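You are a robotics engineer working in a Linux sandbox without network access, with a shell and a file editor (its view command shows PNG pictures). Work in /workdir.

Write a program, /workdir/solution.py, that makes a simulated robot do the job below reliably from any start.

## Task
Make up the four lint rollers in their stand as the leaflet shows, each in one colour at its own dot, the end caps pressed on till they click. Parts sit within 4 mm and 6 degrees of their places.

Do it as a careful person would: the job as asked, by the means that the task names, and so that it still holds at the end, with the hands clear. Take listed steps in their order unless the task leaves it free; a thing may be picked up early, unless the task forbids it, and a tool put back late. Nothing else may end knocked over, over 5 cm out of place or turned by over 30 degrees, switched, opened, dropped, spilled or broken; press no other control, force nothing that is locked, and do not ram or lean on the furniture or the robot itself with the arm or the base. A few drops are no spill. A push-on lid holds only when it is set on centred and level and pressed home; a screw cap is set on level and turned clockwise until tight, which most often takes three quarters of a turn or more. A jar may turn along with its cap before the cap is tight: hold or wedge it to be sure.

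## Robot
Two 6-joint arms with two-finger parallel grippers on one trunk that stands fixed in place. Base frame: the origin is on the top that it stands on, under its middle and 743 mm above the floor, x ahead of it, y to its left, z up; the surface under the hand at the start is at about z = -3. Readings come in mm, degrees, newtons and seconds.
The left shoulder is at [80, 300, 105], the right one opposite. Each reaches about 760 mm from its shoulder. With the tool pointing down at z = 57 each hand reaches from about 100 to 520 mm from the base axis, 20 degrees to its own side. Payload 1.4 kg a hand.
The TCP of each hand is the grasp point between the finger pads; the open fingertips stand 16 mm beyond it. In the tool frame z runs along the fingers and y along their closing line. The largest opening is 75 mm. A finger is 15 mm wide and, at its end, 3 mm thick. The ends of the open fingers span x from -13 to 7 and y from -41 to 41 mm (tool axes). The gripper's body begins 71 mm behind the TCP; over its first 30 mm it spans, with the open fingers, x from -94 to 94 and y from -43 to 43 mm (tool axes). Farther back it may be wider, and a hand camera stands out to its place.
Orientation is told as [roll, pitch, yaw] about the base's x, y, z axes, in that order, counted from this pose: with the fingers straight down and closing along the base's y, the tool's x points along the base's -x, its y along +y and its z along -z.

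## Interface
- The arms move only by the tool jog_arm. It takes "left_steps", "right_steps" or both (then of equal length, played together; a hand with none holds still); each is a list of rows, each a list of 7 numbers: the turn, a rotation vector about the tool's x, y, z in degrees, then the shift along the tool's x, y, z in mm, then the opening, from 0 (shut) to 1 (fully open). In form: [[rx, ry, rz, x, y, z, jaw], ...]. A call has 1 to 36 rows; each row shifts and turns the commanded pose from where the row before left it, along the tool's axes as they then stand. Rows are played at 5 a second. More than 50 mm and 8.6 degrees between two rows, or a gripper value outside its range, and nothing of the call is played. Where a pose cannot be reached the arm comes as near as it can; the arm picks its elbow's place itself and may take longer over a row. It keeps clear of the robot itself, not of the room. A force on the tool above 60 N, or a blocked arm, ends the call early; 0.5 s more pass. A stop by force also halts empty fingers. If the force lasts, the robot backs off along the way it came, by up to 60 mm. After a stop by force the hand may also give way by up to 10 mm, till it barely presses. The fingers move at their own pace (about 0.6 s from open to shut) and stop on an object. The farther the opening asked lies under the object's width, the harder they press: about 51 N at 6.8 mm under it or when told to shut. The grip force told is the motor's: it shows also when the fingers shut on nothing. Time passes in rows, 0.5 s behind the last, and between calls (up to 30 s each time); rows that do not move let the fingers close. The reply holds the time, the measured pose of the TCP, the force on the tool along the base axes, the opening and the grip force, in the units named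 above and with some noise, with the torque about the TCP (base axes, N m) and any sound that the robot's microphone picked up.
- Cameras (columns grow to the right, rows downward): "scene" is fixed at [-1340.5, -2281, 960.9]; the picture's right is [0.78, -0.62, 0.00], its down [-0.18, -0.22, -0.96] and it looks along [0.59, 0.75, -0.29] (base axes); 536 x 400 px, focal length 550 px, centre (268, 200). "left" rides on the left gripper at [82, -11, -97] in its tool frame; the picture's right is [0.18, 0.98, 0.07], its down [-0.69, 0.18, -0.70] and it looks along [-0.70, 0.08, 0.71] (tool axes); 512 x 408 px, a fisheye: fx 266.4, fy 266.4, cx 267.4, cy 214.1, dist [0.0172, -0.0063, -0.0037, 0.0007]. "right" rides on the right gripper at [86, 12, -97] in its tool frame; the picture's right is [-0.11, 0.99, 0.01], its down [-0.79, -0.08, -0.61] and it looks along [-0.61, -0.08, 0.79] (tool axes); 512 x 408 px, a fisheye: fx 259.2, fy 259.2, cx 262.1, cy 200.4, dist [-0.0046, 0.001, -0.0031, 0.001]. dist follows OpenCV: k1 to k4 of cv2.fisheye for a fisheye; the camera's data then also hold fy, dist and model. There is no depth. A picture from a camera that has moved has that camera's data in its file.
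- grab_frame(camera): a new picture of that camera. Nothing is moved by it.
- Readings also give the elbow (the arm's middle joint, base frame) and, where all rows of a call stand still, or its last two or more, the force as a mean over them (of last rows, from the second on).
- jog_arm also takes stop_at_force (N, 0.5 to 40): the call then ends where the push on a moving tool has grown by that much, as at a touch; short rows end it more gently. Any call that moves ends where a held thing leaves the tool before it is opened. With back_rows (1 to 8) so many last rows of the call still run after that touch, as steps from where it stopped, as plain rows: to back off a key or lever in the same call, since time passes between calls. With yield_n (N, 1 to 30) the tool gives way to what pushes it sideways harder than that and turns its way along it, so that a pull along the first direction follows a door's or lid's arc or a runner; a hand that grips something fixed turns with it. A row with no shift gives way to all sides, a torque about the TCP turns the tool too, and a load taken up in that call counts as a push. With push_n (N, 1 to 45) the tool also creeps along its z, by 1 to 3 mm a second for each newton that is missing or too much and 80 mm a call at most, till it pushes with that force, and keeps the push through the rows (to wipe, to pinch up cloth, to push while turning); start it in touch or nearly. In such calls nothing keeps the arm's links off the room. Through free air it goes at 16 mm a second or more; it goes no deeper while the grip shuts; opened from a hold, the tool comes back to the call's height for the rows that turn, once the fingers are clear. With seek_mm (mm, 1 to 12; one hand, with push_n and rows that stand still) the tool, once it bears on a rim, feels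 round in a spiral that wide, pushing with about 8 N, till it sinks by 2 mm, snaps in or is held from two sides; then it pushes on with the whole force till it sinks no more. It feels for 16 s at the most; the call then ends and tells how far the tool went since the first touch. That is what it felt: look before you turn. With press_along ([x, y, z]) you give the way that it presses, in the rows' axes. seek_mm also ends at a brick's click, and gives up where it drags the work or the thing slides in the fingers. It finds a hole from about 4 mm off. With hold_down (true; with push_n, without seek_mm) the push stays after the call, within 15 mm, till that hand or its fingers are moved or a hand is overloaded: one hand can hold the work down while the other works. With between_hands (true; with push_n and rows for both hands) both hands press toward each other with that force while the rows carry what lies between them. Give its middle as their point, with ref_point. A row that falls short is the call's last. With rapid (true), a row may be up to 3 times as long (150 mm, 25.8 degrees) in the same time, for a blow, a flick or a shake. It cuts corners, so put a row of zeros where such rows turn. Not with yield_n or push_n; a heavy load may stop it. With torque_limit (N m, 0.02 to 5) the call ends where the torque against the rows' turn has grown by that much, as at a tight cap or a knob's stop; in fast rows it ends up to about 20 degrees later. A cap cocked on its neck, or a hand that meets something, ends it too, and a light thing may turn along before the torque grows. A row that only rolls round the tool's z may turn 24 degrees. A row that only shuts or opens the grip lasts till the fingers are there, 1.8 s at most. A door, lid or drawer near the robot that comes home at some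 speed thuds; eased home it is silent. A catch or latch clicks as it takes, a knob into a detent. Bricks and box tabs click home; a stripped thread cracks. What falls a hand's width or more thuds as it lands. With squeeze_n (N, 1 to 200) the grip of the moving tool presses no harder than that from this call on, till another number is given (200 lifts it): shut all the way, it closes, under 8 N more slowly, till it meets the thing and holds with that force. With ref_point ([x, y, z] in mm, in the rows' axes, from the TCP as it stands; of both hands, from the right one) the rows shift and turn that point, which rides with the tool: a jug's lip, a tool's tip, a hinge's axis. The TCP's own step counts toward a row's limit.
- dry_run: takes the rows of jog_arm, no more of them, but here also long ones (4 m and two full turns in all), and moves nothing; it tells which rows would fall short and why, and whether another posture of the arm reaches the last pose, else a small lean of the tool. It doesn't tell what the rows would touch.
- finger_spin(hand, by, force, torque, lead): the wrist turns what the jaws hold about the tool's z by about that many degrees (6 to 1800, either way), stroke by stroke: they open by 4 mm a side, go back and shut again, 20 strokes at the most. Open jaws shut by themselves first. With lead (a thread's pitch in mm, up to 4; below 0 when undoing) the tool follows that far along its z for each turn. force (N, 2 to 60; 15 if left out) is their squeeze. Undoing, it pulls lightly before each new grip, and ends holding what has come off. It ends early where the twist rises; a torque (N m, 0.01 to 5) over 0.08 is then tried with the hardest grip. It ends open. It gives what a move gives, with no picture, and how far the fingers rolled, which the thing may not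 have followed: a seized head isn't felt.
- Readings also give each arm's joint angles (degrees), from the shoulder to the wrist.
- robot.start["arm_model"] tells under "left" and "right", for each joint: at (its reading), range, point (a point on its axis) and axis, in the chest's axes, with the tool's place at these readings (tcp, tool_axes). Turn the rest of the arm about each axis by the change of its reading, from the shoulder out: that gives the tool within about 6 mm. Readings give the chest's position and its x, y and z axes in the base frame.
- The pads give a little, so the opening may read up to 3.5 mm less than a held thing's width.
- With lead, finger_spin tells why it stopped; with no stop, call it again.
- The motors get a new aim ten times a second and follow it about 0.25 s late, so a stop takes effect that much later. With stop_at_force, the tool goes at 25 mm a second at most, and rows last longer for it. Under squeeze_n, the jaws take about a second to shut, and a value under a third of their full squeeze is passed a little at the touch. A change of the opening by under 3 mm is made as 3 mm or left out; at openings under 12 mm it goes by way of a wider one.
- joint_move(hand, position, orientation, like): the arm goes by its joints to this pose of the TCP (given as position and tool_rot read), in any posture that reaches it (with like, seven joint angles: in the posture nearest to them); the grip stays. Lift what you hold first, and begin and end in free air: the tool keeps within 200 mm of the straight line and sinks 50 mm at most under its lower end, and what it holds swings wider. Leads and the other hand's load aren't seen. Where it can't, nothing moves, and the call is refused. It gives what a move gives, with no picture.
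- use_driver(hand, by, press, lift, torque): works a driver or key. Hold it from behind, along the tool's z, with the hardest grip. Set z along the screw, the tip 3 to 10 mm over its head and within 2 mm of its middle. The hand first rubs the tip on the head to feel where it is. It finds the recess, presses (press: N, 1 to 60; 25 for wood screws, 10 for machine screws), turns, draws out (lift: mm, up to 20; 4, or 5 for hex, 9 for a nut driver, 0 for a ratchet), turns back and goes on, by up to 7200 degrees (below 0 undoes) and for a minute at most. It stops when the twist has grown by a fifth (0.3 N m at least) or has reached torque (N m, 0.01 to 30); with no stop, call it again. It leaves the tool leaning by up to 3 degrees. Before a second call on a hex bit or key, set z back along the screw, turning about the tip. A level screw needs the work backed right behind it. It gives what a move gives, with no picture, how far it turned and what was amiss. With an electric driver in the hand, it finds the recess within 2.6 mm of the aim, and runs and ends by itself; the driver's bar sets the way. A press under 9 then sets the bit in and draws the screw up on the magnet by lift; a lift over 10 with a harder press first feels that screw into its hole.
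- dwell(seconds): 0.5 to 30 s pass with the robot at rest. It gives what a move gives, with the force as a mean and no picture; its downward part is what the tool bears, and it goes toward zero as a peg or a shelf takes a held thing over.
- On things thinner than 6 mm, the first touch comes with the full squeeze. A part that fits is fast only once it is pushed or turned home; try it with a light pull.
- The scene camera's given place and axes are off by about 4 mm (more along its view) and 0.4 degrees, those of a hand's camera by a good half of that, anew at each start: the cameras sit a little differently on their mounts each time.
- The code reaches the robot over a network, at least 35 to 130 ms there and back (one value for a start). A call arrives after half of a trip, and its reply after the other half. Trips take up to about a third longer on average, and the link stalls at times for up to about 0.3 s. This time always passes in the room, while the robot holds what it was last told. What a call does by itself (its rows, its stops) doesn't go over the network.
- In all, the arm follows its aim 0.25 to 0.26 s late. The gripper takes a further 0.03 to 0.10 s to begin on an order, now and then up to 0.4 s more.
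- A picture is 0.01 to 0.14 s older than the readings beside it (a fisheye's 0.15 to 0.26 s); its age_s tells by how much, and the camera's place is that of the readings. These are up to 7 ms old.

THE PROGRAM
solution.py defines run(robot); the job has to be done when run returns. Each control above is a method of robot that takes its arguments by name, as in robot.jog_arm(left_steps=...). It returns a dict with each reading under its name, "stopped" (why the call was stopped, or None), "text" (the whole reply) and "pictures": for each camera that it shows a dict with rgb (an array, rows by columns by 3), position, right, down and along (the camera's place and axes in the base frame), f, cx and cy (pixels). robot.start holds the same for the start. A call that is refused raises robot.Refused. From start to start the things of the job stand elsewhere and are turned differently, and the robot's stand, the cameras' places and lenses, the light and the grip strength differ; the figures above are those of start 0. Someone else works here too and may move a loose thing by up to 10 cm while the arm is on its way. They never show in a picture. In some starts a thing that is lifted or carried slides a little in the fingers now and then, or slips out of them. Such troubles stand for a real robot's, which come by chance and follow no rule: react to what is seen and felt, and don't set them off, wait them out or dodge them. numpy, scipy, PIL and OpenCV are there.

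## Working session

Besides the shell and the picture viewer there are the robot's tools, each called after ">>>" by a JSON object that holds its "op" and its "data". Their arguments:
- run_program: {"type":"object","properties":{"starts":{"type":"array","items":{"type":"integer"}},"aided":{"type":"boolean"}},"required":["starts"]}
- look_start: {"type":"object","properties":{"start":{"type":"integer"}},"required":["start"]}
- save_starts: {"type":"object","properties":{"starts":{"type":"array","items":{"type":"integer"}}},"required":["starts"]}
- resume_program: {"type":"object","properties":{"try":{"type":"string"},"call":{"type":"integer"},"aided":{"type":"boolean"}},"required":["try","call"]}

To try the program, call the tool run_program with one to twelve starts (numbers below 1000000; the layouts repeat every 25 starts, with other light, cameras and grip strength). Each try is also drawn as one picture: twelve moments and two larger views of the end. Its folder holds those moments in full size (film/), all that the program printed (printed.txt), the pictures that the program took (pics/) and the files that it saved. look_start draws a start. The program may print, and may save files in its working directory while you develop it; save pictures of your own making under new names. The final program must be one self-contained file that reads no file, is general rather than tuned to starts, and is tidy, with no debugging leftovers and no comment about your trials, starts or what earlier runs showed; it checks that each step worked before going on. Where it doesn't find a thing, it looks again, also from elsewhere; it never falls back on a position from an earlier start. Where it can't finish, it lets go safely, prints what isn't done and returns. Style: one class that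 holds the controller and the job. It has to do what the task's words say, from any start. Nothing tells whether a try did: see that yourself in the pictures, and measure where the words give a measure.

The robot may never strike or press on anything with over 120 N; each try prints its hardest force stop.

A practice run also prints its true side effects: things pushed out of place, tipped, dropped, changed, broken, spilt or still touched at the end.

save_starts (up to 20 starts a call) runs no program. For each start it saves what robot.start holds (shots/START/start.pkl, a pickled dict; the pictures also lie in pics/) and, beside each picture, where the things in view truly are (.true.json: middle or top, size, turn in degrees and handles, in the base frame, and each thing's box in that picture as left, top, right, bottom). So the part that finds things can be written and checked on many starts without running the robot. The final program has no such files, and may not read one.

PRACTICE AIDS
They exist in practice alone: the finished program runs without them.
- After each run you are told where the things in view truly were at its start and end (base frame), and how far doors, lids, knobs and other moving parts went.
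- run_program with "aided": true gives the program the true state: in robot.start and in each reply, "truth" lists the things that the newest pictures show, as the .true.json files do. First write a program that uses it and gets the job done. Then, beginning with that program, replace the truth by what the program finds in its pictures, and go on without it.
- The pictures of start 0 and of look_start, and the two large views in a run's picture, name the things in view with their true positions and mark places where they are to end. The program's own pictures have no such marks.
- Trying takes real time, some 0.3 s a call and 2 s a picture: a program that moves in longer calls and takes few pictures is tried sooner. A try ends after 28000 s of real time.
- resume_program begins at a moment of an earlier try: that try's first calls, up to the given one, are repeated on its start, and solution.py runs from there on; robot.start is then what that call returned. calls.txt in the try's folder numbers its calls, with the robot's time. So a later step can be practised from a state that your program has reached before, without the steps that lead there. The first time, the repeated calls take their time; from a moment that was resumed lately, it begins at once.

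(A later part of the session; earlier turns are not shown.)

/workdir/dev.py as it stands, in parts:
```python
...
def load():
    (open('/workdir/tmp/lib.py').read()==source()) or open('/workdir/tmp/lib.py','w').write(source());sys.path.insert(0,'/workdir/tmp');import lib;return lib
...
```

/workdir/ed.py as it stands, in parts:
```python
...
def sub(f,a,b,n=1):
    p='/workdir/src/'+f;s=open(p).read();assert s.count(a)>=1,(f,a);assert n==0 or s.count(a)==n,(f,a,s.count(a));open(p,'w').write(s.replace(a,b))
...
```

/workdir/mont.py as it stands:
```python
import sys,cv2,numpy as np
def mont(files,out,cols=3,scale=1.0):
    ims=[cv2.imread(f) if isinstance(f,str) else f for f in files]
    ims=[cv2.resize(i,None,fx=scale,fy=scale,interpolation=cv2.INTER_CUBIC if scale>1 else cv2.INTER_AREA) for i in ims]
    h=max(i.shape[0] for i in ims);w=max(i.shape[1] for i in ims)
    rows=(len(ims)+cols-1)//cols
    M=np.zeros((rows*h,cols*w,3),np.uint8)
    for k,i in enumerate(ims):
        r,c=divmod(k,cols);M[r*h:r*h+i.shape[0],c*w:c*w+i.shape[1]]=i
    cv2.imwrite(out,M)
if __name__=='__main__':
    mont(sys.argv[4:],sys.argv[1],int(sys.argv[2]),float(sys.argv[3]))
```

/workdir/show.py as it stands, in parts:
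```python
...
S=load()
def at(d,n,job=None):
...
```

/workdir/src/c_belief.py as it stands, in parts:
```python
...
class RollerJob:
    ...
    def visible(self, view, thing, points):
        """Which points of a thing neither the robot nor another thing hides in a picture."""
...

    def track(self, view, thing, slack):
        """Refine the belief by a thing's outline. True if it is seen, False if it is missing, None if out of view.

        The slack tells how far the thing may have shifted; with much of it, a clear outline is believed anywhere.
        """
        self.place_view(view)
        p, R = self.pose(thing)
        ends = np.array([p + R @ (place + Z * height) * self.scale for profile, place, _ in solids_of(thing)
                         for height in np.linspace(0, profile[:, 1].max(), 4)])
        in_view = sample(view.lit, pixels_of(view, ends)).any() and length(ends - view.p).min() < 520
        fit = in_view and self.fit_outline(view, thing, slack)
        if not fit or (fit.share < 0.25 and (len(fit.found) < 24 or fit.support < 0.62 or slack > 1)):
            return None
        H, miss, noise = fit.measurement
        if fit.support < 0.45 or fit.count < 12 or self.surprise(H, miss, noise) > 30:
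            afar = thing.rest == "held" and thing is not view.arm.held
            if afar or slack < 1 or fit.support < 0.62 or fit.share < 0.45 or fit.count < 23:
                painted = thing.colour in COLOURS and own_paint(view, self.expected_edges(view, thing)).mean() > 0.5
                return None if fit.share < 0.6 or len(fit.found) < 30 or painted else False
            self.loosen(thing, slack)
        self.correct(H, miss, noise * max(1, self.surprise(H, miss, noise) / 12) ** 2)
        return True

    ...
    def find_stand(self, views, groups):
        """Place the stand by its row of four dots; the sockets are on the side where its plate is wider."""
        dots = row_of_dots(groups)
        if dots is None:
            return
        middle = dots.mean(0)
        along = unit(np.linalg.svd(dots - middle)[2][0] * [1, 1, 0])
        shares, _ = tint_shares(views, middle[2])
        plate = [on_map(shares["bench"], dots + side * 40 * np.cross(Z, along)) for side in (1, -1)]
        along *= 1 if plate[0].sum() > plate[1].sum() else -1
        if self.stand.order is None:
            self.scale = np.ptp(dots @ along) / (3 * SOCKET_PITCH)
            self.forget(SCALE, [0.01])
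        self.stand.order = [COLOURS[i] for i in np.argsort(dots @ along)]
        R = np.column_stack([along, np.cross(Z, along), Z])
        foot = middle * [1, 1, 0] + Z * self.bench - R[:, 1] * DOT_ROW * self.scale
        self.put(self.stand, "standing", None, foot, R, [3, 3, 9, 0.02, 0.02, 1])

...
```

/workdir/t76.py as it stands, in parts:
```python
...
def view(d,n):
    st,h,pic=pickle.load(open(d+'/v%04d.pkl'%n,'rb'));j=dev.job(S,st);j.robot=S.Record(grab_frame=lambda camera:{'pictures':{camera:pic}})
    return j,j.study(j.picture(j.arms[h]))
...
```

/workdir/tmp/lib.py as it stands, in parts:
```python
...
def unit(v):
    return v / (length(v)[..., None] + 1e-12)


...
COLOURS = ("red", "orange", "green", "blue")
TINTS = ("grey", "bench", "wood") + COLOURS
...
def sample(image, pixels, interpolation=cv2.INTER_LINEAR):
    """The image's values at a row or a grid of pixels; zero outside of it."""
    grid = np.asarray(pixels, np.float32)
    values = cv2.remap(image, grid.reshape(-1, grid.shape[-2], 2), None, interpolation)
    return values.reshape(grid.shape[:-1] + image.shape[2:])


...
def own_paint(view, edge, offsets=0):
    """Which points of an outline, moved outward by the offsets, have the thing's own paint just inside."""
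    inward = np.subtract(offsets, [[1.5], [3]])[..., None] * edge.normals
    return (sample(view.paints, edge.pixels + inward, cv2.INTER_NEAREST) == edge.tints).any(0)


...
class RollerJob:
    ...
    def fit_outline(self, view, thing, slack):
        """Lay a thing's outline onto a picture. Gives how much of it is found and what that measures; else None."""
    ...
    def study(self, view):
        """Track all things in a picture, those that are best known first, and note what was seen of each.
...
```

View /workdir/tmp/a.png

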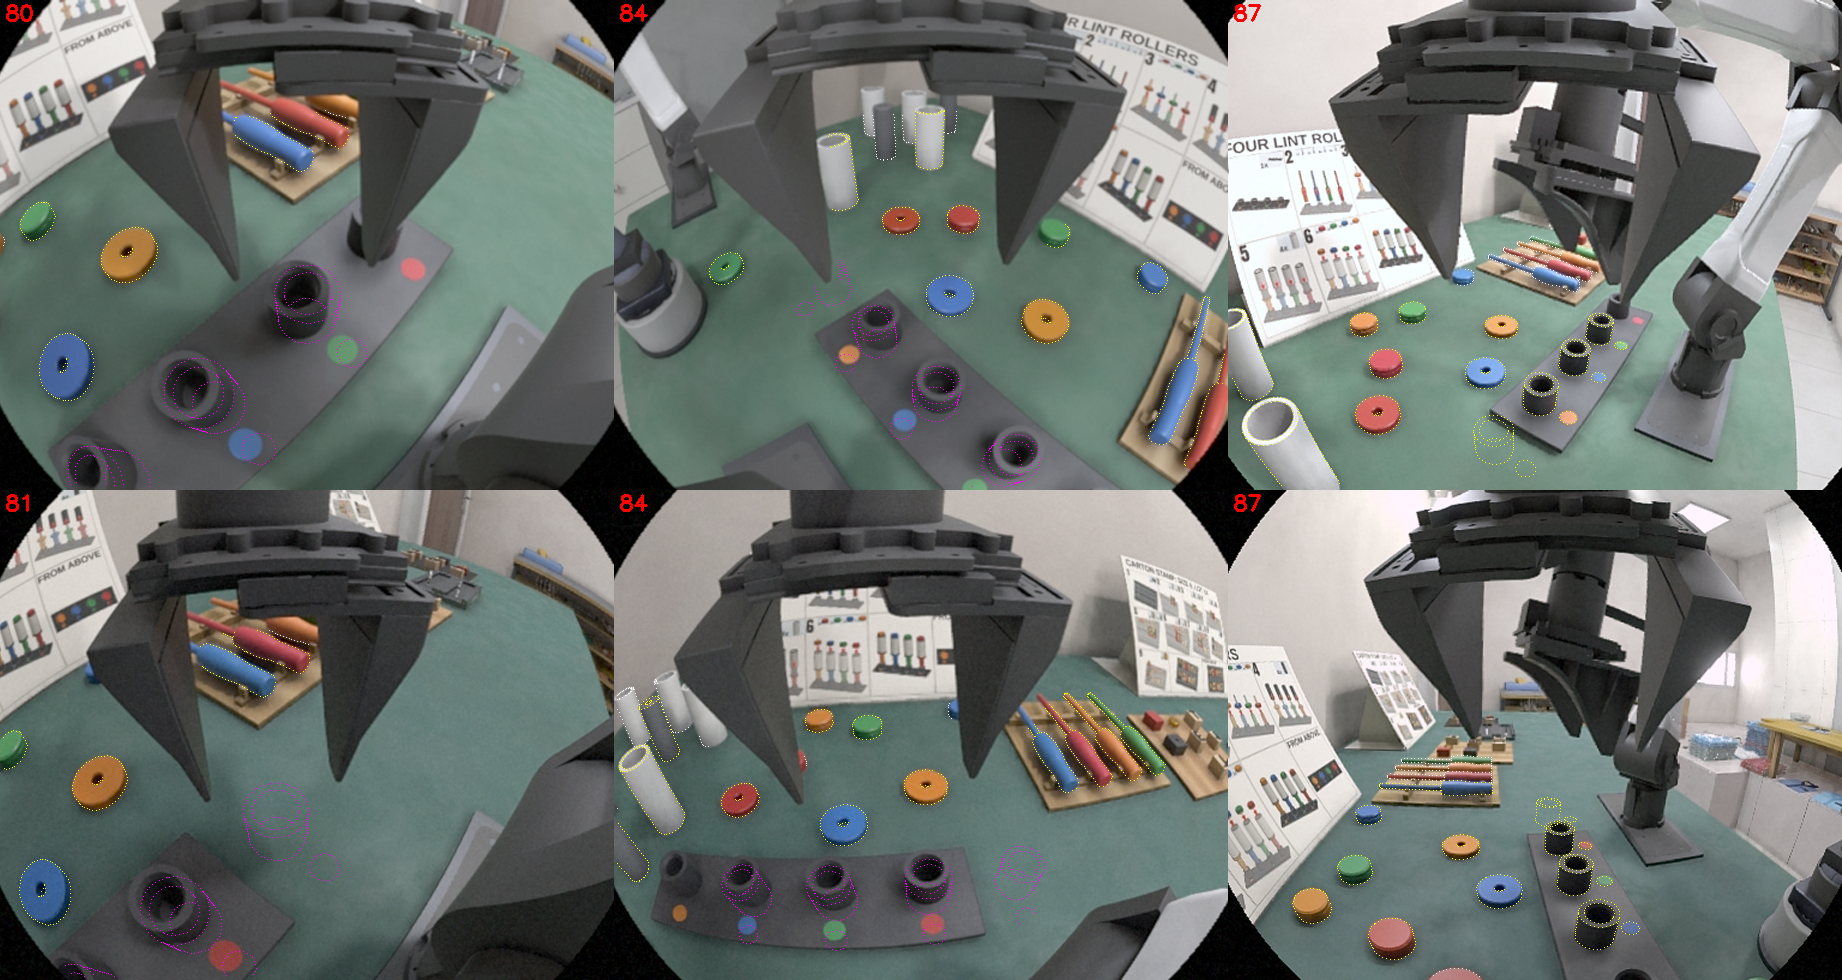

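```bash
cd /workdir; cat src/b_vision.py
```

```text
# ---------------------------------------------------------------------------------------------------- pictures

# How much it counts if a thing of one tint (rows) shows another (columns), as it may in gloss, shade or cast light.
LIKENESS = np.array([[1, 0.25, 0, 0, 0, 0, 0], [0, 1, 0, 0, 0, 0, 0], [0, 0, 1, 0, 0, 0, 0],
                     [0.5, 0, 0.5, 1, 0.4, 0, 0], [0.5, 0, 0.6, 0.5, 1, 0, 0], [0.4, 0.6, 0.4, 0, 0, 1, 0],
                     [0.5, 0.4, 0, 0, 0, 0, 1]])
DISC_MIDDLE = np.mgrid[-0.55:0.56:0.05, -0.55:0.56:0.05].T
CELL, UNSEEN = 2.0, 0.55
BENCH_GRID = np.stack(np.meshgrid(np.arange(-70, 780, CELL), np.arange(-800, 640, CELL), [0.0], indexing="ij"),
                      -1)[:, :, 0].astype(np.float32)


def lens_stretch(lens, angle):
    k, square = lens["dist"], angle * angle
    return 1 + square * (k[0] + square * (k[1] + square * (k[2] + square * k[3])))


def project(lens, points):
    """Fisheye pixels of points that are given in the camera's frame."""
    out = np.hypot(points[..., 0], points[..., 1]) + 1e-9
    angle = np.minimum(np.arctan2(out, points[..., 2]), 1.4)
    stretch = angle * lens_stretch(lens, angle) / out
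    return points[..., :2] * stretch[..., None] * [lens["f"], lens["fy"]] + [lens["cx"], lens["cy"]]


def pixel_rays(lens, pixels):
    flat = (np.asarray(pixels, float) - [lens["cx"], lens["cy"]]) / [lens["f"], lens["fy"]]
    angle = out = length(flat)[..., None] + 1e-9
    for _ in range(10):
        angle = out / lens_stretch(lens, angle)
    return np.concatenate([flat * np.sin(angle) / out, np.cos(angle)], -1)


def pixels_of(view, points):
    return project(view.lens, (points - view.p) @ view.R)


def nearest(views, place):
    return sorted(views, key=lambda view: length(view.p - place))[:8]


def on_level(view, pixels, height):
    """Where the rays through these pixels meet the level plane at this height."""
    rays = pixel_rays(view.lens, pixels) @ view.R.T
    return view.p + rays * ((height - view.p[2]) / np.minimum(rays[..., 2:], -0.01))


def sample(image, pixels, interpolation=cv2.INTER_LINEAR):
    """The image's values at a row or a grid of pixels; zero outside of it."""
    grid = np.asarray(pixels, np.float32)
    values = cv2.remap(image, grid.reshape(-1, grid.shape[-2], 2), None, interpolation)
    return values.reshape(grid.shape[:-1] + image.shape[2:])


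def develop(picture, mount, opening, palettes):
    """Balance a picture on the grey of the fingers, name each pixel's tint and mark where the room is seen.

    A palette holds a picture's colour cast and the bench's tone; those of earlier pictures steady this one's.
    In gloss or shade a colour is hard to tell from wood or the bench: the paints count it, the tints don't.
    """
    image = picture["rgb"].astype(np.float32)
    gripper = np.zeros(image.shape[:2], np.uint8)
    for corners in gripper_pieces(opening):
        for face in corners[ConvexHull(corners).simplices]:
            border = np.linspace(face, np.roll(face, -1, 0), 8, axis=1).reshape(-1, 3)
            cv2.fillPoly(gripper, [project(picture, (border - mount[0]) @ mount[1]).round().astype(np.int32)], 1)
    rows, columns = np.indices(gripper.shape)
    radius = np.hypot(columns - picture["cx"], rows - picture["cy"]).astype(int)
    brightness = np.bincount(radius.ravel(), image.mean(2).ravel()) / np.maximum(np.bincount(radius.ravel()), 1)
    lit = radius < np.flatnonzero(brightness > 0.3 * brightness[200:240].mean())[-1] - 5
    lit[:3] = lit[-3:] = lit[:, :3] = lit[:, -3:] = False
    smooth = cv2.GaussianBlur(image, (0, 0), 0.9)
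    fingers = smooth[(cv2.erode(gripper, np.ones((21, 21))) > 0) & lit]
    palette = Record(cast=np.median((fingers + 1) / (fingers.mean(1, keepdims=True) + 1), 0))
    cast = np.median([each.cast for each in palettes + [palette]], 0)
    tone = np.log(smooth / cast + 4)
    warm, cold = tone[..., 0] - tone[..., 1], tone[..., 2] - tone[..., 1]
    room = lit & (cv2.dilate(gripper, np.ones((13, 13))) == 0)
    likely = room & (warm < -0.16) & (warm + cold > -0.8) & (cold < 0.15)
    palette.bench = np.vstack([np.column_stack([warm[likely], cold[likely]])[::1000], [-0.28, -0.07]])
    bench = np.median(np.vstack([each.bench for each in palettes + [palette]]), 0)
    hue = np.degrees(np.arctan2(-cold, warm))
    vivid = length(np.diff(np.sqrt(smooth / cast + 3), axis=2))
    vivid /= np.clip(np.median(vivid[likely]), 0.9, 1.7) if likely.sum() > 3000 else 1.2
    tints = np.zeros(gripper.shape, np.uint8)
    for tint, where in (("bench", warm * bench[0] + cold * bench[1] > 0.55 * bench @ bench),
                        ("wood", warm - cold > 0.3),
                        ("red", (np.abs(hue) <= 38) & ((warm > 0.45) | (vivid > 1.9))),
                        ("orange", (hue > 38) & (warm > 0.3) & (warm - cold > 0.88)),
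                        ("green", (hue > 110) & (hue < 170) & (vivid > 1.65)),
                        ("green", (warm < -0.3) & (cold < -0.22) & (warm + cold < min(bench.sum() - 0.36, -0.78))),
                        ("blue", (hue < -100) & (hue > -170) & ((cold > 0.3) | (vivid > 1.6)))):
        tints[where] = TINTS.index(tint)
    paints = tints.copy()
    for tint, where in (("orange", (tints == TINTS.index("wood")) & (vivid > 1.5)),
                        ("green", (hue > 110) & (cold * bench[0] - warm * bench[1] > 0.14 * length(bench))),
                        ("blue", (hue < -100) & (cold > 0.21))):
        paints[where] = TINTS.index(tint)
    lens = {key: picture[key] for key in ("f", "fy", "cx", "cy", "dist")}
    light = np.median((smooth[likely] / cast).mean(1)) if likely.sum() > 3000 else 2.8 * np.median(fingers)
    return Record(lens=lens, image=image / cast, tints=tints, paints=paints, vivid=vivid, lit=lit.astype(np.uint8),
                  room=room.astype(np.uint8), dark=float(np.median(fingers)), light=light, palette=palette)


def edge_candidates(view, edge, reach):
    """For each outline point, the offsets along its normal of the likeliest edges, and how good they are."""
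    steps = np.arange(-reach - 3, reach + 3.1, 0.5)
    line = edge.pixels[:, None] + steps[:, None] * edge.normals[:, None]
    along = edge.normals[:, None, ::-1] * [1, -1]
    colours = cv2.blur(sum(sample(view.image, line + k * along) for k in (-1.2, 0, 1.2)) / 3, (3, 1))
    change = np.roll(colours, -2, 1) - np.roll(colours, 2, 1)
    slope = length(change - 0.55 * change.mean(2, keepdims=True))
    contrast = slope / (colours.mean(2) + 12)
    own = LIKENESS[edge.tints[:, None], sample(view.paints, line, cv2.INTER_NEAREST)]
    inside = np.maximum(np.roll(own, 4, 1), np.roll(own, 6, 1))
    outside = np.minimum(np.roll(own, -4, 1), np.roll(own, -5, 1)) == 1
    vivid = sample(view.vivid, line)
    doubt = np.where(edge.tints[:, None] == TINTS.index("grey"), np.where(edge.creases, 1.0, 0.7)[:, None],
                     np.roll(vivid, -5, 1) < 0.75 * np.roll(vivid, 5, 1))
    before, after = np.roll(slope, 1, 1), np.roll(slope, -1, 1)
    peak = (slope >= before) & (slope > after) & (contrast > 0.05) & (np.abs(steps) <= reach)
    merit = peak * inside * np.where(outside, doubt, 1) * contrast / (contrast + 0.12)
    offsets = steps + 0.25 * (after - before) / np.maximum(2 * slope - before - after, 1e-6)
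    best = np.argsort(-merit, 1)[:, :4]
    merit = np.take_along_axis(merit, best, 1)
    return np.where(merit > 0, np.take_along_axis(offsets, best, 1), 0), merit


def own_paint(view, edge, offsets=0):
    """Which points of an outline, moved outward by the offsets, have the thing's own paint just inside."""
    inward = np.subtract(offsets, [[1.5], [3]])[..., None] * edge.normals
    return (sample(view.paints, edge.pixels + inward, cv2.INTER_NEAREST) == edge.tints).any(0)


def lightness(view, edge):
    """How much lighter than the bench a thing is just inside its outline."""
    return np.percentile(sample(view.image, edge.pixels - 3 * edge.normals).mean(1), 70) / view.light


def match_edges(jacobian, offsets, merit, starts, widths):
    """The change, in standard deviations, that lays the outline best onto the edges, and each point's edge."""
    change = starts
    for width in widths:
        miss = offsets - (change @ jacobian.T)[..., None]
        fit = merit * np.exp(-0.5 * (miss / width) ** 2)
        weights = fit.max(2)
        chosen = offsets[np.arange(len(offsets)), fit.argmax(2)]
        weighted = jacobian.T * (4 * weights / width ** 2)[:, None]
        change = np.linalg.solve(weighted @ jacobian + np.eye(starts.shape[1]), weighted @ chosen[..., None])[..., 0]
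    best = np.argmax(weights.sum(1) - 0.1 * np.sum(change ** 2, 1))
    return change[best], chosen[best], weights[best]


def shows_hole(view, pixels):
    """Whether a grid of pixels on a part's face has a dark spot that is enclosed on all sides."""
    brightness = sample(cv2.GaussianBlur(view.image.max(2), (0, 0), 0.8), pixels)
    sides = [np.rot90(np.maximum.accumulate(np.rot90(brightness, k)), -k) for k in range(4)]
    return (brightness < 0.7 * np.min(sides, 0)).any()


def round_blobs(view):
    """The whole, roundish patches of each colour in a picture."""
    blobs = []
    inner = cv2.erode(view.room, np.ones((5, 5)))
    for colour in COLOURS:
        mask = cv2.morphologyEx((view.paints == TINTS.index(colour)).astype(np.uint8), cv2.MORPH_OPEN, np.ones((3, 3)))
        for border in cv2.findContours(mask, cv2.RETR_EXTERNAL, cv2.CHAIN_APPROX_NONE)[0]:
            pixels = border[:, 0]
            if cv2.contourArea(border) < 40 or not inner[pixels[:, 1], pixels[:, 0]].all():
                continue
            centre, axes, angle = cv2.fitEllipse(border)
            shape = turn(2, angle)[:2, :2] * axes / 2
            if min(axes) < 0.35 * max(axes) or np.std(length((pixels - centre) @ np.linalg.inv(shape).T)) > 0.075:
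                continue
            blobs.append(Record(view=view, colour=colour, centre=np.array(centre), border=pixels,
                                holed=shows_hole(view, DISC_MIDDLE @ shape.T + centre)))
    return blobs


def name_blob(blob, bench):
    """Which kind of part a blob is, judged by its size on the bench, and where its middle lies; else None."""
    for kind in ["ring"] if blob.holed else ["cap", "dot"]:
        height = bench + PROFILES[kind][:, 1].mean()
        middle = on_level(blob.view, blob.centre, height)
        sight = unit(middle - blob.view.p)
        width = np.ptp(on_level(blob.view, blob.border, height) @ unit(np.cross(sight, Z)))
        if sight[2] < -0.42 and 0.72 < width / (2 * RADIUS[kind]) < 1.3:
            return kind, middle
    return None


def gather_blobs(blobs, bench, tolerance):
    """For each kind and colour, the groups of blobs that the pictures place alike, the best attested first."""
    sightings, groups = {}, {}
    for blob in blobs:
        named = name_blob(blob, bench)
        if named:
            sightings.setdefault((named[0], blob.colour), []).append((blob, named[1]))
    for key, seen in sightings.items():
        places = np.array([place for _, place in seen])
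        votes = np.array([unit(place - blob.view.p)[2] ** 2 for blob, place in seen])
        near, groups[key] = length(places[:, None] - places) < tolerance, []
        while votes.any() and len(groups[key]) < 5:
            members = np.flatnonzero(near[np.argmax(near @ votes)] & (votes > 0))
            groups[key].append(Record(blobs=[seen[i][0] for i in members], place=np.median(places[members], 0)))
            votes[members] = 0
    return groups


def row_of_dots(groups):
    """The four dots, in the order of the colours, that stand in the most even row of the right length; else None."""
    rows = []
    for choice in product(*[groups.get(("dot", colour), []) for colour in COLOURS]):
        dots = np.array([group.place for group in choice])
        steps = np.diff(dots[np.argsort(dots @ (dots[1] - dots[0]))], axis=0)
        unevenness = length(steps - steps.mean(0)).max()
        if unevenness < 8 and abs(length(steps.mean(0)) / SOCKET_PITCH - 1) < 0.2:
            rows.append((unevenness, dots))
    return min(rows, key=lambda row: row[0])[1] if rows else None


def plan_view(view, height):
    """Pixels of the bench grid raised to this height, and where the picture shows them well."""
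    points = BENCH_GRID + np.float32(Z * height - view.p)
    pixels = project(view.lens, points @ view.R.astype(np.float32)).astype(np.float32)
    steep = view.p[2] - height > 0.27 * length(points)
    return pixels, (sample(view.room, pixels, cv2.INTER_NEAREST) > 0) & steep


def without(view, cylinders, boxes=()):
    """A picture in which some cylinders (start, end, radius) and the fronts of some boxes count as not seen."""
    room = view.room.copy()
    for start, end, radius in cylinders:
        rims = np.linspace(start, end, 3)[:, None] + align(Z, end - start) @ turn(2, np.arange(0, 360, 30)) @ X * radius
        cv2.fillConvexPoly(room, cv2.convexHull(pixels_of(view, rims.reshape(-1, 3)).astype(np.int32)), 0)
    for centre, R, half in boxes:
        corners = centre + half * [[-1, -1, -1], [-1, 1, -1], [-1, 1, 1], [-1, -1, 1]] @ R.T
        border = np.linspace(corners, np.roll(corners, -1, 0), 30, axis=1).reshape(-1, 3)
        cv2.fillPoly(room, [pixels_of(view, border).astype(np.int32)], 0)
    return Record(**vars(view) | {"room": cv2.erode(room, np.ones((5, 5)))})


def on_map(cells, points):
    """The values that a map of the bench has under some points."""
    return sample(cells, (points - BENCH_GRID[0, 0])[..., 1::-1] / CELL)


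def tint_shares(views, height):
    """For each cell at this height, the share of the pictures that show each tint there, and how many show it."""
    counts = np.zeros((len(TINTS),) + BENCH_GRID.shape[:2], np.float32)
    for view in views:
        pixels, seen = plan_view(view, height)
        counts += (sample(view.tints, pixels, cv2.INTER_NEAREST) == np.arange(len(TINTS))[:, None, None]) & seen
    total = counts.sum(0)
    return dict(zip(TINTS, counts / np.maximum(total, 1))), total


def peaks(score, least):
    """The cells at which a map of the bench has peaks of at least this height, the highest first."""
    cells = map(tuple, np.argwhere((score > least) & (score == cv2.dilate(score, np.ones((15, 15))))))
    return sorted(cells, key=lambda cell: -score[cell])


def tumbled_pose(views, thing, start, bench, scale, random):
    """Middle and axis of a coloured part that may lie any way near a start: it fills its paint in all the pictures."""
    profile = PROFILES[thing.kind] - [0, HEIGHT[thing.kind] / 2]
    heights = np.linspace(*np.sort(profile[:, 1])[[0, -1]], 2 + int(HEIGHT[thing.kind] / 30))
    radii = np.where(heights > GRIP_LENGTH - HEIGHT[thing.kind] / 2, ROD_RADIUS, RADIUS[thing.kind] - 1)
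    spokes = turn(2, np.arange(0, 360, 18 if len(heights) == 2 else 60)) @ X
    points = np.vstack([spokes * (radius + grown) + Z * (height + grown * np.sign(height)) for grown in (-1, 4)
                        for radius, height in zip(radii, heights)]) * scale
    weights = np.repeat([2, -1], len(points) // 2) / len(points)
    masks = [cv2.GaussianBlur(np.where(view.room, view.paints == TINTS.index(thing.colour), 0.5), (0, 0), 1)
             for view in views]
    poses = random.normal([*start, 0, 0, 0], [0, 0, 0, 1, 1, 1], (60, 6))
    for spread in np.geomspace(1, 0.04, 16):
        steps = spread * np.repeat([10 + heights[-1] / 4, 0.25], 3)
        trials = np.concatenate([poses, *random.normal(poses, steps, (600 // len(poses), *poses.shape))])
        trials[:, 3:] = axes = unit(trials[:, 3:])
        across = unit(np.cross(axes, Z))
        bodies = points @ np.stack([across, np.cross(axes, across), axes], 1)
        trials[:, 2] = np.maximum(trials[:, 2], bench - bodies[:, weights > 0, 2].min(1))
        fills = [sample(mask, pixels_of(view, bodies + trials[:, None, :3])) for view, mask in zip(views, masks)]
        score = (np.mean(fills, 0) @ weights - trials[:, 2] / 400).reshape(-1, len(poses))
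        best = score.argmax(0) * len(poses) + np.arange(len(poses))
        poses = trials[best[np.argsort(-score.max(0))][:int(100 * spread)]]
    return poses[0, :3], poses[0, 3:]


def lying_handle(share, scale):
    """Foot and direction of the patch that is most like a handle in a map of one colour's share; else None."""
    feet = BENCH_GRID[(cv2.blur(share, (5, 5)) > 0.4) & (np.indices(share.shape).sum(0) % 2 == 0)][:3000, None]
    frames, score = turn(2, np.arange(0, 360, 1.5)), np.zeros((len(feet), 1))
    if not len(feet):
        return None
    probes = [(-6, 0, -2), (HEIGHT["handle"] + 6, 0, -2)]
    for along in np.linspace(4, HEIGHT["handle"] - 4, 18):
        radius = RADIUS["handle"] if along < GRIP_LENGTH else ROD_RADIUS
        probes += [(along, side * (radius - 4.5 * weight), weight) for side in (1, -1) for weight in (1, -1)]
    for along, across, weight in probes:
        cells = (feet + frames @ [along, across, 0] * scale - BENCH_GRID[0, 0])[..., 1::-1] / CELL
        score = score + weight / 36 * sample(share, cells)
    foot, heading = np.unravel_index(score.argmax(), score.shape)
    return (feet[foot, 0].astype(float), frames[heading, :, 0]) if score.max() > 0.35 else None


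def upright_tubes(views, bench, scale):
    """Likely places of upright cores and refills, best first: their rims coincide when seen at their own height."""
    top = bench + HEIGHT["core"] * scale
    slopes, count = np.zeros((2,) + BENCH_GRID.shape[:2], np.float32), 0
    for view in views:
        pixels, seen = plan_view(view, top)
        slope = np.array(np.gradient(sample(np.log(view.image.mean(2) + 8), pixels)))
        slopes += seen * slope / (np.hypot(*slope) + 0.06)
        count = count + seen
    slopes /= count + 0.7
    grey = np.min([cv2.blur(np.where(seen > 0, shares["grey"], 0.8).astype(np.float32), (9, 9))
                   for shares, seen in (tint_shares(views, height) for height in (top - 5, (top + bench) / 2))], 0)
    offsets = np.mgrid[-15:16, -15:16] * CELL
    distance = np.hypot(*offsets) + 1e-9

    def rim(radius):
        band = np.exp(-0.5 * ((distance - radius * scale) / 1.3) ** 2)
        return sum(cv2.filter2D(slopes[i], -1, band * offsets[i] / distance / band.sum()) for i in (0, 1))

    scores = {"core": rim(PROFILES["core"][0, 0]), "refill": (rim(PROFILES["refill"][0, 0] - 0.7)
                                                                - rim(RADIUS["refill"] + 0.7)) / 1.5}
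    found = []
    for kind, score in scores.items():
        score = score * (grey > 0.75)
        found += [(score[cell], kind, BENCH_GRID[cell] + Z * bench) for cell in peaks(score, 0.15)]
    return [(kind, place) for _, kind, place in sorted(found, key=lambda entry: -entry[0])]


def lying_tubes(views, kind, bench, scale):
    """Likely feet and directions of a core or refill that has fallen over, best first: grey patches of its size."""
    radius, half = RADIUS[kind] * scale, HEIGHT[kind] * scale / 2
    shares, seen = tint_shares(views, bench + radius)
    grey = np.where(seen > 0, shares["grey"] ** 2, 0.5).astype(np.float32)
    frames, scores = turn(2, np.arange(0, 180, 6)), []
    for frame in frames:
        along, across = np.abs(np.tensordot(frame[:2, :2].T, np.mgrid[-35:36, -35:36] * CELL, 1))
        outside = np.maximum(along - half, across - radius)
        body, border = outside < 0, np.abs(outside - 6) < 4
        scores.append(cv2.filter2D(grey, -1, body / body.sum() - border / border.sum()))
    score, heading = np.max(scores, 0), np.argmax(scores, 0)
    return [(BENCH_GRID[cell] + Z * (bench + radius) - half * frames[heading[cell], :, 0], frames[heading[cell], :, 0])
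            for cell in peaks(score, 0.3)]


def leaflet_boxes(views, bench):
    """Boxes round the leaflets that lean back behind the work, from the straight edges where they meet the bench."""
    paper, bare = np.zeros((2,) + BENCH_GRID.shape[:2])
    for view in views:
        pixels, seen = plan_view(view, bench)
        tints = sample(view.tints, pixels, cv2.INTER_NEAREST)
        paper += seen & (tints == TINTS.index("grey")) & (sample(view.image.mean(2), pixels) > 2 * view.dark)
        bare += seen & (tints == TINTS.index("bench"))
    bare, paper = bare > 0.25 * paper, paper > 4 * bare
    sheet = paper & np.roll(paper, -3, 0) & np.roll(paper, -8, 0)
    front = BENCH_GRID[sheet & ~np.roll(paper, 1, 0) & np.roll(bare, 4, 0)].astype(float)
    front = front[front[:, 0] > 330]
    boxes = []
    while len(front) > 25:
        normals = turn(2, np.arange(-35, 35.1, 0.5)) @ X
        depths = (normals @ front.T / 2).astype(int) + 400
        votes = np.array([np.convolve(np.bincount(row, minlength=1200), np.ones(3), "same") for row in depths])
        i, depth = np.unravel_index(votes.argmax(), votes.shape)
        if votes[i, depth] < 25:
            break
        normal, along = normals[i], np.cross(Z, normals[i])
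        on_line = front[np.abs(depths[i] - depth) <= 1]
        front = front[np.abs(depths[i] - depth) > 5]
        origin = normal * np.mean(on_line @ normal)
        spots = np.arange(-900, 700, 4.0)
        behind = origin + 12 * normal + spots[:, None] * along
        gaps = spots[on_map(cv2.blur(bare.astype(np.float32), (5, 5)), behind) > 0.6]
        gaps = np.r_[spots[0], gaps, spots[-1]]
        for k in np.flatnonzero(np.histogram(on_line @ along, gaps)[0] >= 12):
            R = np.column_stack([normal, along, Z]) @ turn(1, 31)
            half = np.array([60, (gaps[k + 1] - gaps[k]) / 2, 175])
            boxes.append((origin + Z * bench + along * (gaps[k] + half[1]) + R @ (half * [1, 0, 1]), R, half))
    return boxes
```

```bash
cd /workdir; grep -n "def solids_of" -A28 src/a_geometry.py; grep -n "def socket_place" -A5 src/a_geometry.py; sed -n 1,75p src/a_geometry.py
```

```text
305:def solids_of(thing):
306-    """The solids of revolution of a thing, each as its profile, its place in the thing's frame and its tint."""
307-    if thing.kind != "stand":
308-        return [(PROFILES[thing.kind], np.zeros(3), thing.colour)]
309-    dots = [(PROFILES["dot"], socket_place(i) + Y * (DOT_ROW - SOCKET_ROW), colour)
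310-            for i, colour in enumerate(thing.order)]
311-    return dots + [(PROFILES["socket"], socket_place(i), "grey") for i in range(len(thing.order))]
312-
313-
314-def outline(profile, eye, spacing, with_creases):
315-    """Points, tangents and outward directions along the edges of a solid seen from eye, and which are creases."""
316-    edges = np.roll(profile, -1, 0) - profile
317-    normals = unit(edges[:, ::-1] * [1, -1])
318-    out, bearing = np.hypot(eye[0], eye[1]) + 1e-9, np.arctan2(eye[1], eye[0])
319-    level = normals[:, 1] * (eye[2] - profile[:, 1]) - normals[:, 0] * profile[:, 0]
320-    rows = []
321-    for i, (corner, edge, normal) in enumerate(zip(profile, edges, normals)):
322-        if corner[0] > 0 and normals[i - 1] @ edge < 0:
323-            angles = np.linspace(0, 2 * np.pi, max(12, int(2 * np.pi * corner[0] / spacing)), endpoint=False) + 0.1
324-            before, after = (normals[k, 0] * out * np.cos(angles) + level[k] > 0 for k in (i - 1, i))
325-            crease = before & after & with_creases
326-            rows += [[angles[k], *corner, 0, 0, 1, *(normals[i - 1] + normal), crease[k]]
327-                     for k in np.flatnonzero((before != after) | crease)]
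328-        if corner[0] > 0 and abs(level[i]) < abs(normal[0]) * out:
329-            angle, count = np.arccos(-level[i] / (normal[0] * out)), round(length(edge) / spacing)
330-            rows += [[side * angle, *(corner + edge * (k + 0.5) / count), *unit(edge), 0, *normal, False]
331-                     for side in (1, -1) for k in range(count)]
332-    rows = np.array(rows, float).reshape(-1, 9)
333-    frames = turn(2, np.degrees(rows[:, 0] + bearing))
301:def socket_place(index):
302-    return np.array([(index - 1.5) * SOCKET_PITCH, SOCKET_ROW, 0.0])
303-
304-
305-def solids_of(thing):
306-    """The solids of revolution of a thing, each as its profile, its place in the thing's frame and its tint."""
"""Make up four lint rollers in their stand with a two-armed robot.

The order is the leaflet's: handles, guard rings, cores, refills, end caps.

The hand cameras first survey the bench. One Kalman filter then holds the poses of all parts together with the
errors of both arms, and every picture refines it by the outlines of the parts. Each part is looked at again before
it is taken, measured in the fingers, lined up over its seat with both cameras, lowered, and checked where it sits.

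Lengths are in mm, angles in degrees and forces in newtons. A pose is a point p and a rotation matrix R.
"""
from itertools import pairwise, product
from types import SimpleNamespace as Record

import cv2
import numpy as np
from scipy.optimize import least_squares
from scipy.spatial import ConvexHull
from scipy.spatial.transform import Rotation

# ---------------------------------------------------------------------------------------------------- geometry

X, Y, Z = np.eye(3)
DEGREE = np.pi / 180
TOOL_DOWN = np.diag([-1.0, 1.0, -1.0])


def length(v):
    return np.sqrt(np.sum(np.square(v), axis=-1))


def unit(v):
    return v / (length(v)[..., None] + 1e-12)


def turn(axis, degrees):
    """Rotation(s) about the x, y or z axis, which is given as 0, 1 or 2."""
    angle = np.radians(degrees)
    i, j = (axis + 1) % 3, (axis + 2) % 3
    R = np.zeros(np.shape(angle) + (3, 3))
    R[..., axis, axis] = 1
    R[..., i, i] = R[..., j, j] = np.cos(angle)
    R[..., j, i] = np.sin(angle)
    R[..., i, j] = -R[..., j, i]
    return R


def rotation(vector):
    return Rotation.from_rotvec(vector, degrees=True).as_matrix()


def rotation_vector(R):
    return Rotation.from_matrix(R).as_rotvec(degrees=True)


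def angle_between(a, b):
    return np.degrees(np.arctan2(length(np.cross(a, b)), np.sum(a * b, axis=-1)))


def align(a, b):
    """The smallest rotation that takes direction a to direction b."""
    return rotation(unit(np.cross(a, b)) * angle_between(a, b))


def frames_about(axis, toward, step):
    """Rotations whose z is the axis, this many degrees apart; the first one's x leans toward a direction."""
    across = unit(np.cross(axis, toward))
    return np.column_stack([np.cross(across, axis), across, axis]) @ turn(2, np.arange(0, 360, step))


def twist_map(origin, R, point):
    """Takes a small shift and turn of a frame, in the axes R, to the shift and turn of a point that rides on it."""
    M = np.zeros((6, 6))
    M[:3, :3] = M[3:, 3:] = R
    M[:3, 3:] = np.cross(R.T, point - origin).T * DEGREE
    return M
```

```bash
cd /workdir; cat ed.py; cat > t110.py <<'E'
from show import *
import random
random.seed(0)
out=[]
for d in sys.argv[1:]:
    fs=sorted(glob.glob(d+'/v*.pkl'))
    for f in fs[:8]+random.sample(fs,min(len(fs),14)):
        j,v=at(d,int(f[-8:-4]))
        if not j.stand.rest: continue
        j.study(v)
        fit=j.fit_outline(v,j.stand,0.3)
        if not fit: continue
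        e=fit.edge;dots=e.tints!=S.TINTS.index('grey');own=S.own_paint(v,e)
        per=[(own[e.tints==t].mean(),(e.tints==t).sum()) for t in set(e.tints[dots])]
        out.append((d[5:],int(f[-8:-4]),v.seen[j.stand.slot],dots.sum(),own[dots].mean() if dots.any() else -1,(own&fit.found)[dots].mean() if dots.any() else -1,fit.support,fit.share))
pickle.dump(out,open('tmp/dots_%d.pkl'%len(sys.argv),'wb'))
E
export OMP_NUM_THREADS=1; ls -d runs/03[0-3]* runs/036* | tr '\n' ' '; (timeout 500 python t110.py runs/036_start{21,46} &  timeout 500 python t110.py runs/036_start{20,45,63,71} runs/033_start* runs/032_start* runs/031_start*; wait)
```

```text
import re
def sub(f,a,b,n=1):
    p='/workdir/src/'+f;s=open(p).read();assert s.count(a)>=1,(f,a);assert n==0 or s.count(a)==n,(f,a,s.count(a));open(p,'w').write(s.replace(a,b))
def fn(f,name,new):
    p='/workdir/src/'+f;s=open(p).read()
    m=re.search(r'^( *)(@staticmethod\n *)?def '+name+r'\(.*\n((\1 +.*)?\n)*',s,re.M);assert m,name
    old=m.group(0);tail=old[len(old.rstrip('\n')):]
    open(p,'w').write(s.replace(old,new.strip('\n')+tail if new else ''))
runs/030_start34 runs/030_start39 runs/030_start40 runs/030_start43 runs/030_start44 runs/030_start6 runs/031_start25 runs/031_start27 runs/031_start31 runs/031_start41 runs/031_start42 runs/031_start56 runs/032_start26 runs/032_start29 runs/032_start30 runs/032_start32 runs/032_start33 runs/032_start35 runs/032_start38 runs/032_start81 runs/033_start106 runs/033_start36 runs/033_start37 runs/033_start50 runs/033_start54 runs/033_start57 runs/033_start58 runs/033_start59 runs/036_start20 runs/036_start21 runs/036_start45 runs/036_start46 runs/036_start63 runs/036_start71 
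```

```bash
cd /workdir; python - <<'E'
import pickle,glob,numpy as np
fs=sorted(glob.glob('tmp/dots_*.pkl'));print(fs)
bad=pickle.load(open('tmp/dots_3.pkl','rb'));good=pickle.load(open([f for f in fs if f!='tmp/dots_3.pkl'][0],'rb'))
for r in bad: print(*[round(x,2) if isinstance(x,float) else x for x in r])
print(len(good))
g=[r for r in good if r[3]>=1]
print(np.percentile([r[3] for r in good],[5,25,50,75,95]))
for r in sorted(g,key=lambda r:r[4])[:40]: print(*[round(x,2) if isinstance(x,float) else x for x in r])
E
```

```text
['tmp/dots_27.pkl', 'tmp/dots_3.pkl']
036_start21 81 False 45 0.0 0.0 0.16 0.59
036_start21 84 False 62 0.0 0.0 0.22 0.99
036_start21 87 True 52 0.0 0.0 0.61 1.0
036_start21 202 True 13 0.0 0.0 0.7 0.47
036_start21 321 True 48 0.0 0.0 0.61 0.77
036_start21 150 True 69 0.0 0.0 0.55 0.9
036_start21 163 None 16 0.0 0.0 0.0 0.17
036_start21 214 True 48 0.0 0.0 0.65 0.76
036_start46 80 False 52 0.0 0.0 0.17 0.69
036_start46 84 False 52 0.0 0.0 0.17 0.89
036_start46 87 True 52 0.0 0.0 0.54 1.0
036_start46 103 None 0 -1 -1 0.52 0.37
036_start46 106 None 0 -1 -1 0.42 0.45
036_start46 331 True 0 -1 -1 0.78 0.15
036_start46 246 True 27 0.0 0.0 0.82 0.49
036_start46 1092 True 12 0.0 0.0 0.68 0.19
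036_start46 1208 True 36 0.0 0.0 0.61 0.78
036_start46 341 True 24 0.0 0.0 0.61 0.7
036_start46 667 True 0 -1 -1 0.35 0.18
036_start46 250 True 20 0.0 0.0 0.58 0.45
036_start46 705 True 28 0.0 0.0 0.49 0.65
036_start46 1139 True 0 -1 -1 0.08 0.11
289
[ 0.  0. 21. 48. 64.]
036_start45 678 True 1 0.0 0.0 0.79 0.25
032_start26 339 True 13 0.0 0.0 0.81 0.19
032_start33 1592 True 12 0.0 0.0 0.81 0.37
032_start33 1589 True 9 0.0 0.0 0.77 0.4
032_start35 1387 True 4 0.0 0.0 0.6 0.55
032_start38 869 True 2 0.0 0.0 0.35 0.07
031_start27 273 True 3 0.0 0.0 0.76 0.33
031_start25 454 True 38 0.08 0.0 0.7 0.51
031_start31 150 False 57 0.11 0.02 0.25 1.0
032_start35 1303 True 46 0.11 0.09 0.66 0.51
032_start26 118 True 88 0.15 0.0 0.61 0.9
032_start35 837 True 3 0.33 0.0 0.84 0.08
032_start38 400 True 74 0.54 0.54 0.78 0.22
031_start27 243 True 23 0.57 0.43 0.77 0.65
033_start54 743 True 51 0.59 0.57 0.77 0.54
032_start30 488 True 47 0.62 0.21 0.74 0.38
036_start20 154 True 65 0.66 0.66 0.67 0.5
031_start41 100 True 54 0.67 0.48 0.85 0.96
031_start41 107 True 54 0.67 0.44 0.83 0.96
036_start20 598 True 37 0.68 0.68 0.81 0.26
032_start29 1375 True 25 0.68 0.6 0.84 0.2
032_start26 98 True 54 0.7 0.33 0.78 0.95
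032_start38 1537 True 24 0.71 0.46 0.65 0.78
032_start26 105 True 55 0.71 0.36 0.78 0.95
032_start35 737 True 7 0.71 0.71 0.77 0.28
033_start36 100 True 55 0.73 0.73 0.88 0.5
032_start35 1360 True 4 0.75 0.75 0.71 0.53
033_start57 303 True 41 0.76 0.56 0.73 0.59
032_start38 1323 True 50 0.76 0.68 0.8 0.64
031_start42 107 True 48 0.77 0.65 0.82 0.94
032_start38 533 True 53 0.77 0.77 0.86 0.38
031_start27 103 True 44 0.8 0.66 0.77 0.71
031_start27 103 True 44 0.8 0.66 0.77 0.71
032_start38 568 True 41 0.8 0.71 0.81 0.67
033_start36 202 True 64 0.81 0.05 0.6 0.84
033_start59 147 True 32 0.81 0.81 0.87 0.66
032_start38 1267 True 22 0.82 0.68 0.6 0.34
031_start42 98 True 52 0.83 0.75 0.86 0.96
036_start20 859 True 26 0.85 0.15 0.76 0.5
033_start106 193 True 87 0.86 0.86 0.74 0.85
```

```bash
cd /workdir; export OMP_NUM_THREADS=1; K=1.2 TOP=0 C=3 timeout 300 python show.py 031_25:454 031_31:150 032_35:1303 032_26:118 339 032_33:1592
```

```text
(no output)
```

View /workdir/tmp/a.png

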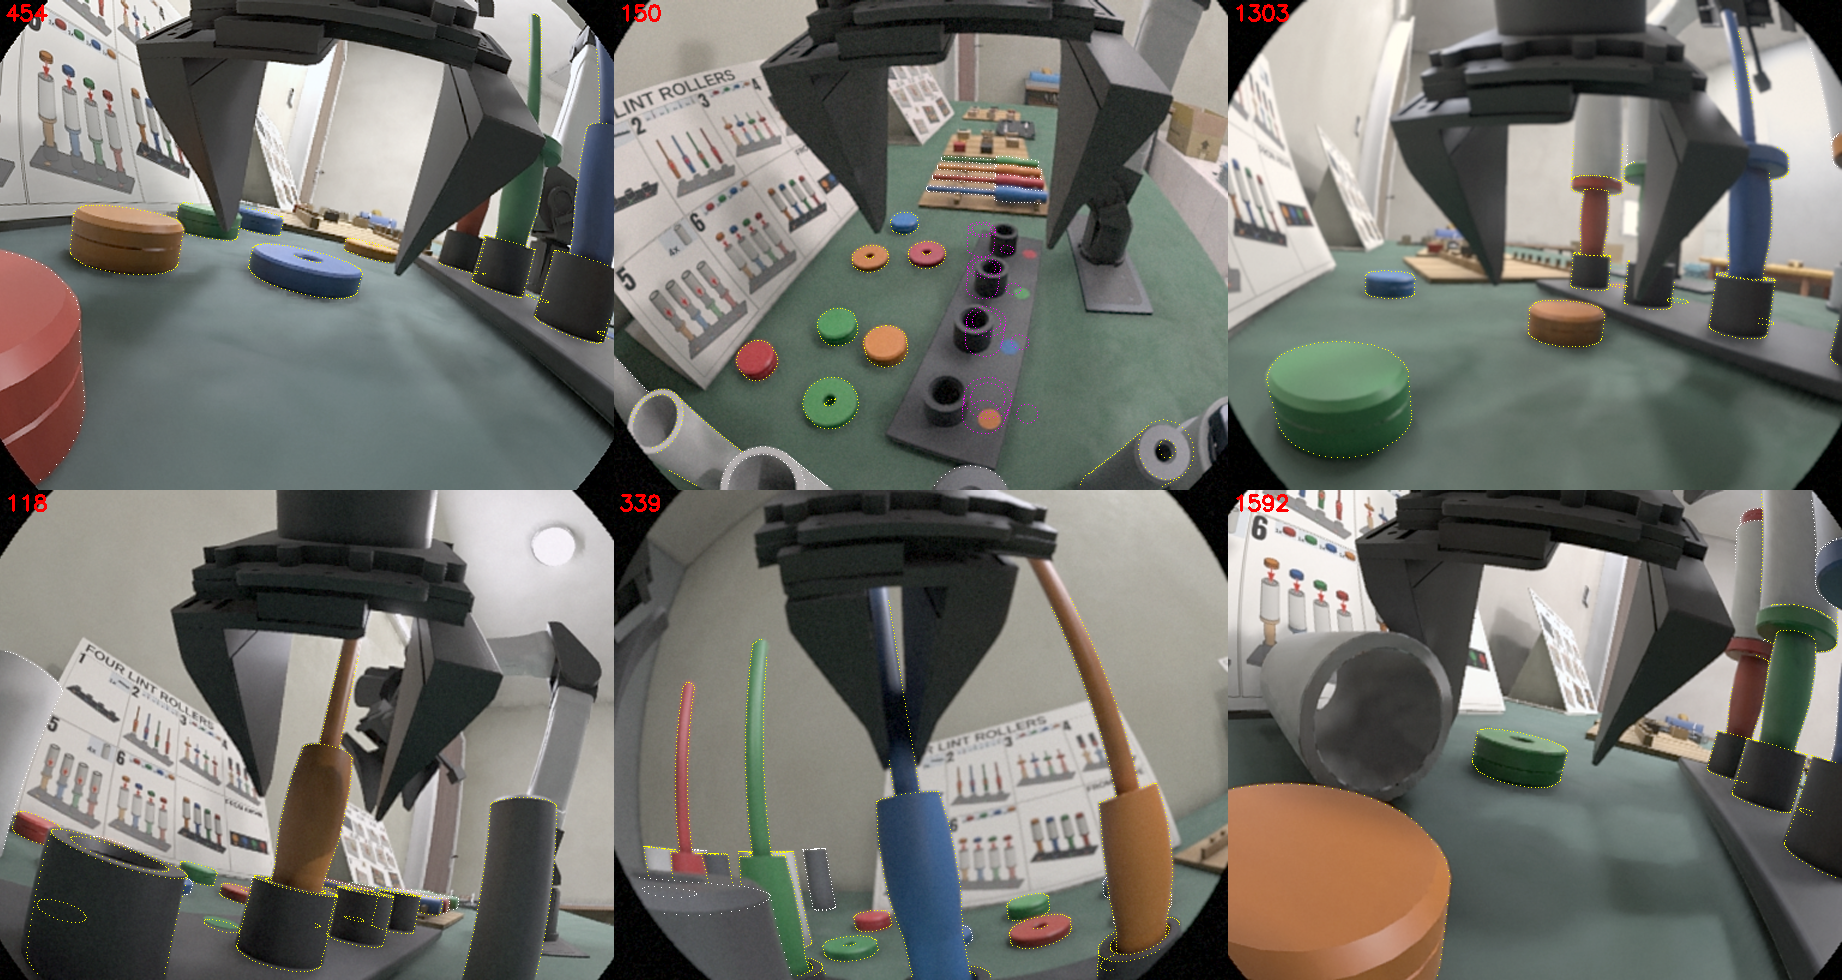

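```bash
cd /workdir; cat > e1.py <<'E'
from ed import *
sub('c_belief.py','''    def track(self, view, thing, slack):''','''    def dots_agree(self, view, edge):
        """Whether the stand's dots had their colours when they were last in plain view; its sockets all look alike."""
        dots = ((edge.tints != TINTS.index("grey")) & (unit(view.p - edge.points)[:, 2] > 0.3)
                & self.visible(view, None, edge.points + Z))
        if dots.sum() >= 16:
            self.stand.dotted = own_paint(view, edge)[dots].mean() > 0.15
        return self.stand.dotted

    def track(self, view, thing, slack):''')
sub('c_belief.py','''            return None
        H, miss, noise = fit.measurement
        if fit.support < 0.45''','''            return None
        if thing is self.stand and not self.dots_agree(view, fit.edge):
            return False
        H, miss, noise = fit.measurement
        if fit.support < 0.45''')
sub('c_belief.py','''        self.stand.order = [COLOURS[i] for i in np.argsort(dots @ along)]''','''        self.stand.order, self.stand.dotted = [COLOURS[i] for i in np.argsort(dots @ along)], True''')
E
python e1.py; cat >> dev.py <<'E'
_up2=upgrade
def upgrade(st):
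    if st.get('stand'): vars(st['stand']).setdefault('dotted',True)
    return _up2(st)
E
python -c "import dev;dev.load()"
sed -i "s/dots=e.tints!=S.TINTS.index('grey');/dots=(e.tints!=S.TINTS.index('grey'))\&(S.unit(v.p-e.points)[:,2]>0.3)\&j.visible(v,None,e.points+S.Z);/; s/min(len(fs),14)/min(len(fs),40)/" t110.py
export OMP_NUM_THREADS=1; rm tmp/dots_*; (timeout 570 python t110.py runs/036_start{20,45,63,71} runs/033_start* &  timeout 570 python t110.py  runs/032_start* runs/031_start*; wait)
python - <<'E'
import pickle,glob,numpy as np
good=sum([pickle.load(open(f,'rb')) for f in glob.glob('tmp/dots_*.pkl')],[])
print(len(good))
g=[r for r in good if r[3]>=8]
print(np.percentile([r[3] for r in good],[5,25,50,75,95]))
for r in sorted(g,key=lambda r:r[4])[:20]: print(*[round(x,2) if isinstance(x,float) else x for x in r])
E
```

```text
674
[ 0.   0.  15.5 34.  57. ]
032_start81 1320 True 12 0.0 0.0 1.0 0.09
031_start31 124 False 33 0.0 0.0 0.12 0.67
031_start31 150 False 47 0.13 0.02 0.25 1.0
032_start35 828 True 9 0.33 0.22 0.8 0.22
032_start35 931 True 34 0.38 0.35 0.71 0.51
036_start71 266 True 30 0.57 0.53 0.63 0.42
033_start50 312 True 18 0.61 0.11 0.61 0.39
031_start42 145 True 49 0.61 0.61 0.81 0.92
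032_start32 185 True 47 0.68 0.57 0.64 0.61
032_start30 387 True 16 0.69 0.06 0.74 0.19
033_start58 354 True 36 0.72 0.67 0.85 0.54
033_start36 100 True 55 0.73 0.73 0.88 0.5
031_start41 100 True 44 0.73 0.59 0.85 0.96
031_start41 107 True 44 0.73 0.55 0.83 0.96
031_start31 255 True 52 0.73 0.69 0.91 0.7
032_start26 369 True 8 0.75 0.75 0.37 0.3
031_start27 368 True 16 0.75 0.62 0.69 0.35
032_start38 1323 True 50 0.76 0.68 0.8 0.64
031_start42 107 True 48 0.77 0.65 0.82 0.94
031_start42 107 True 48 0.77 0.65 0.82 0.94
```

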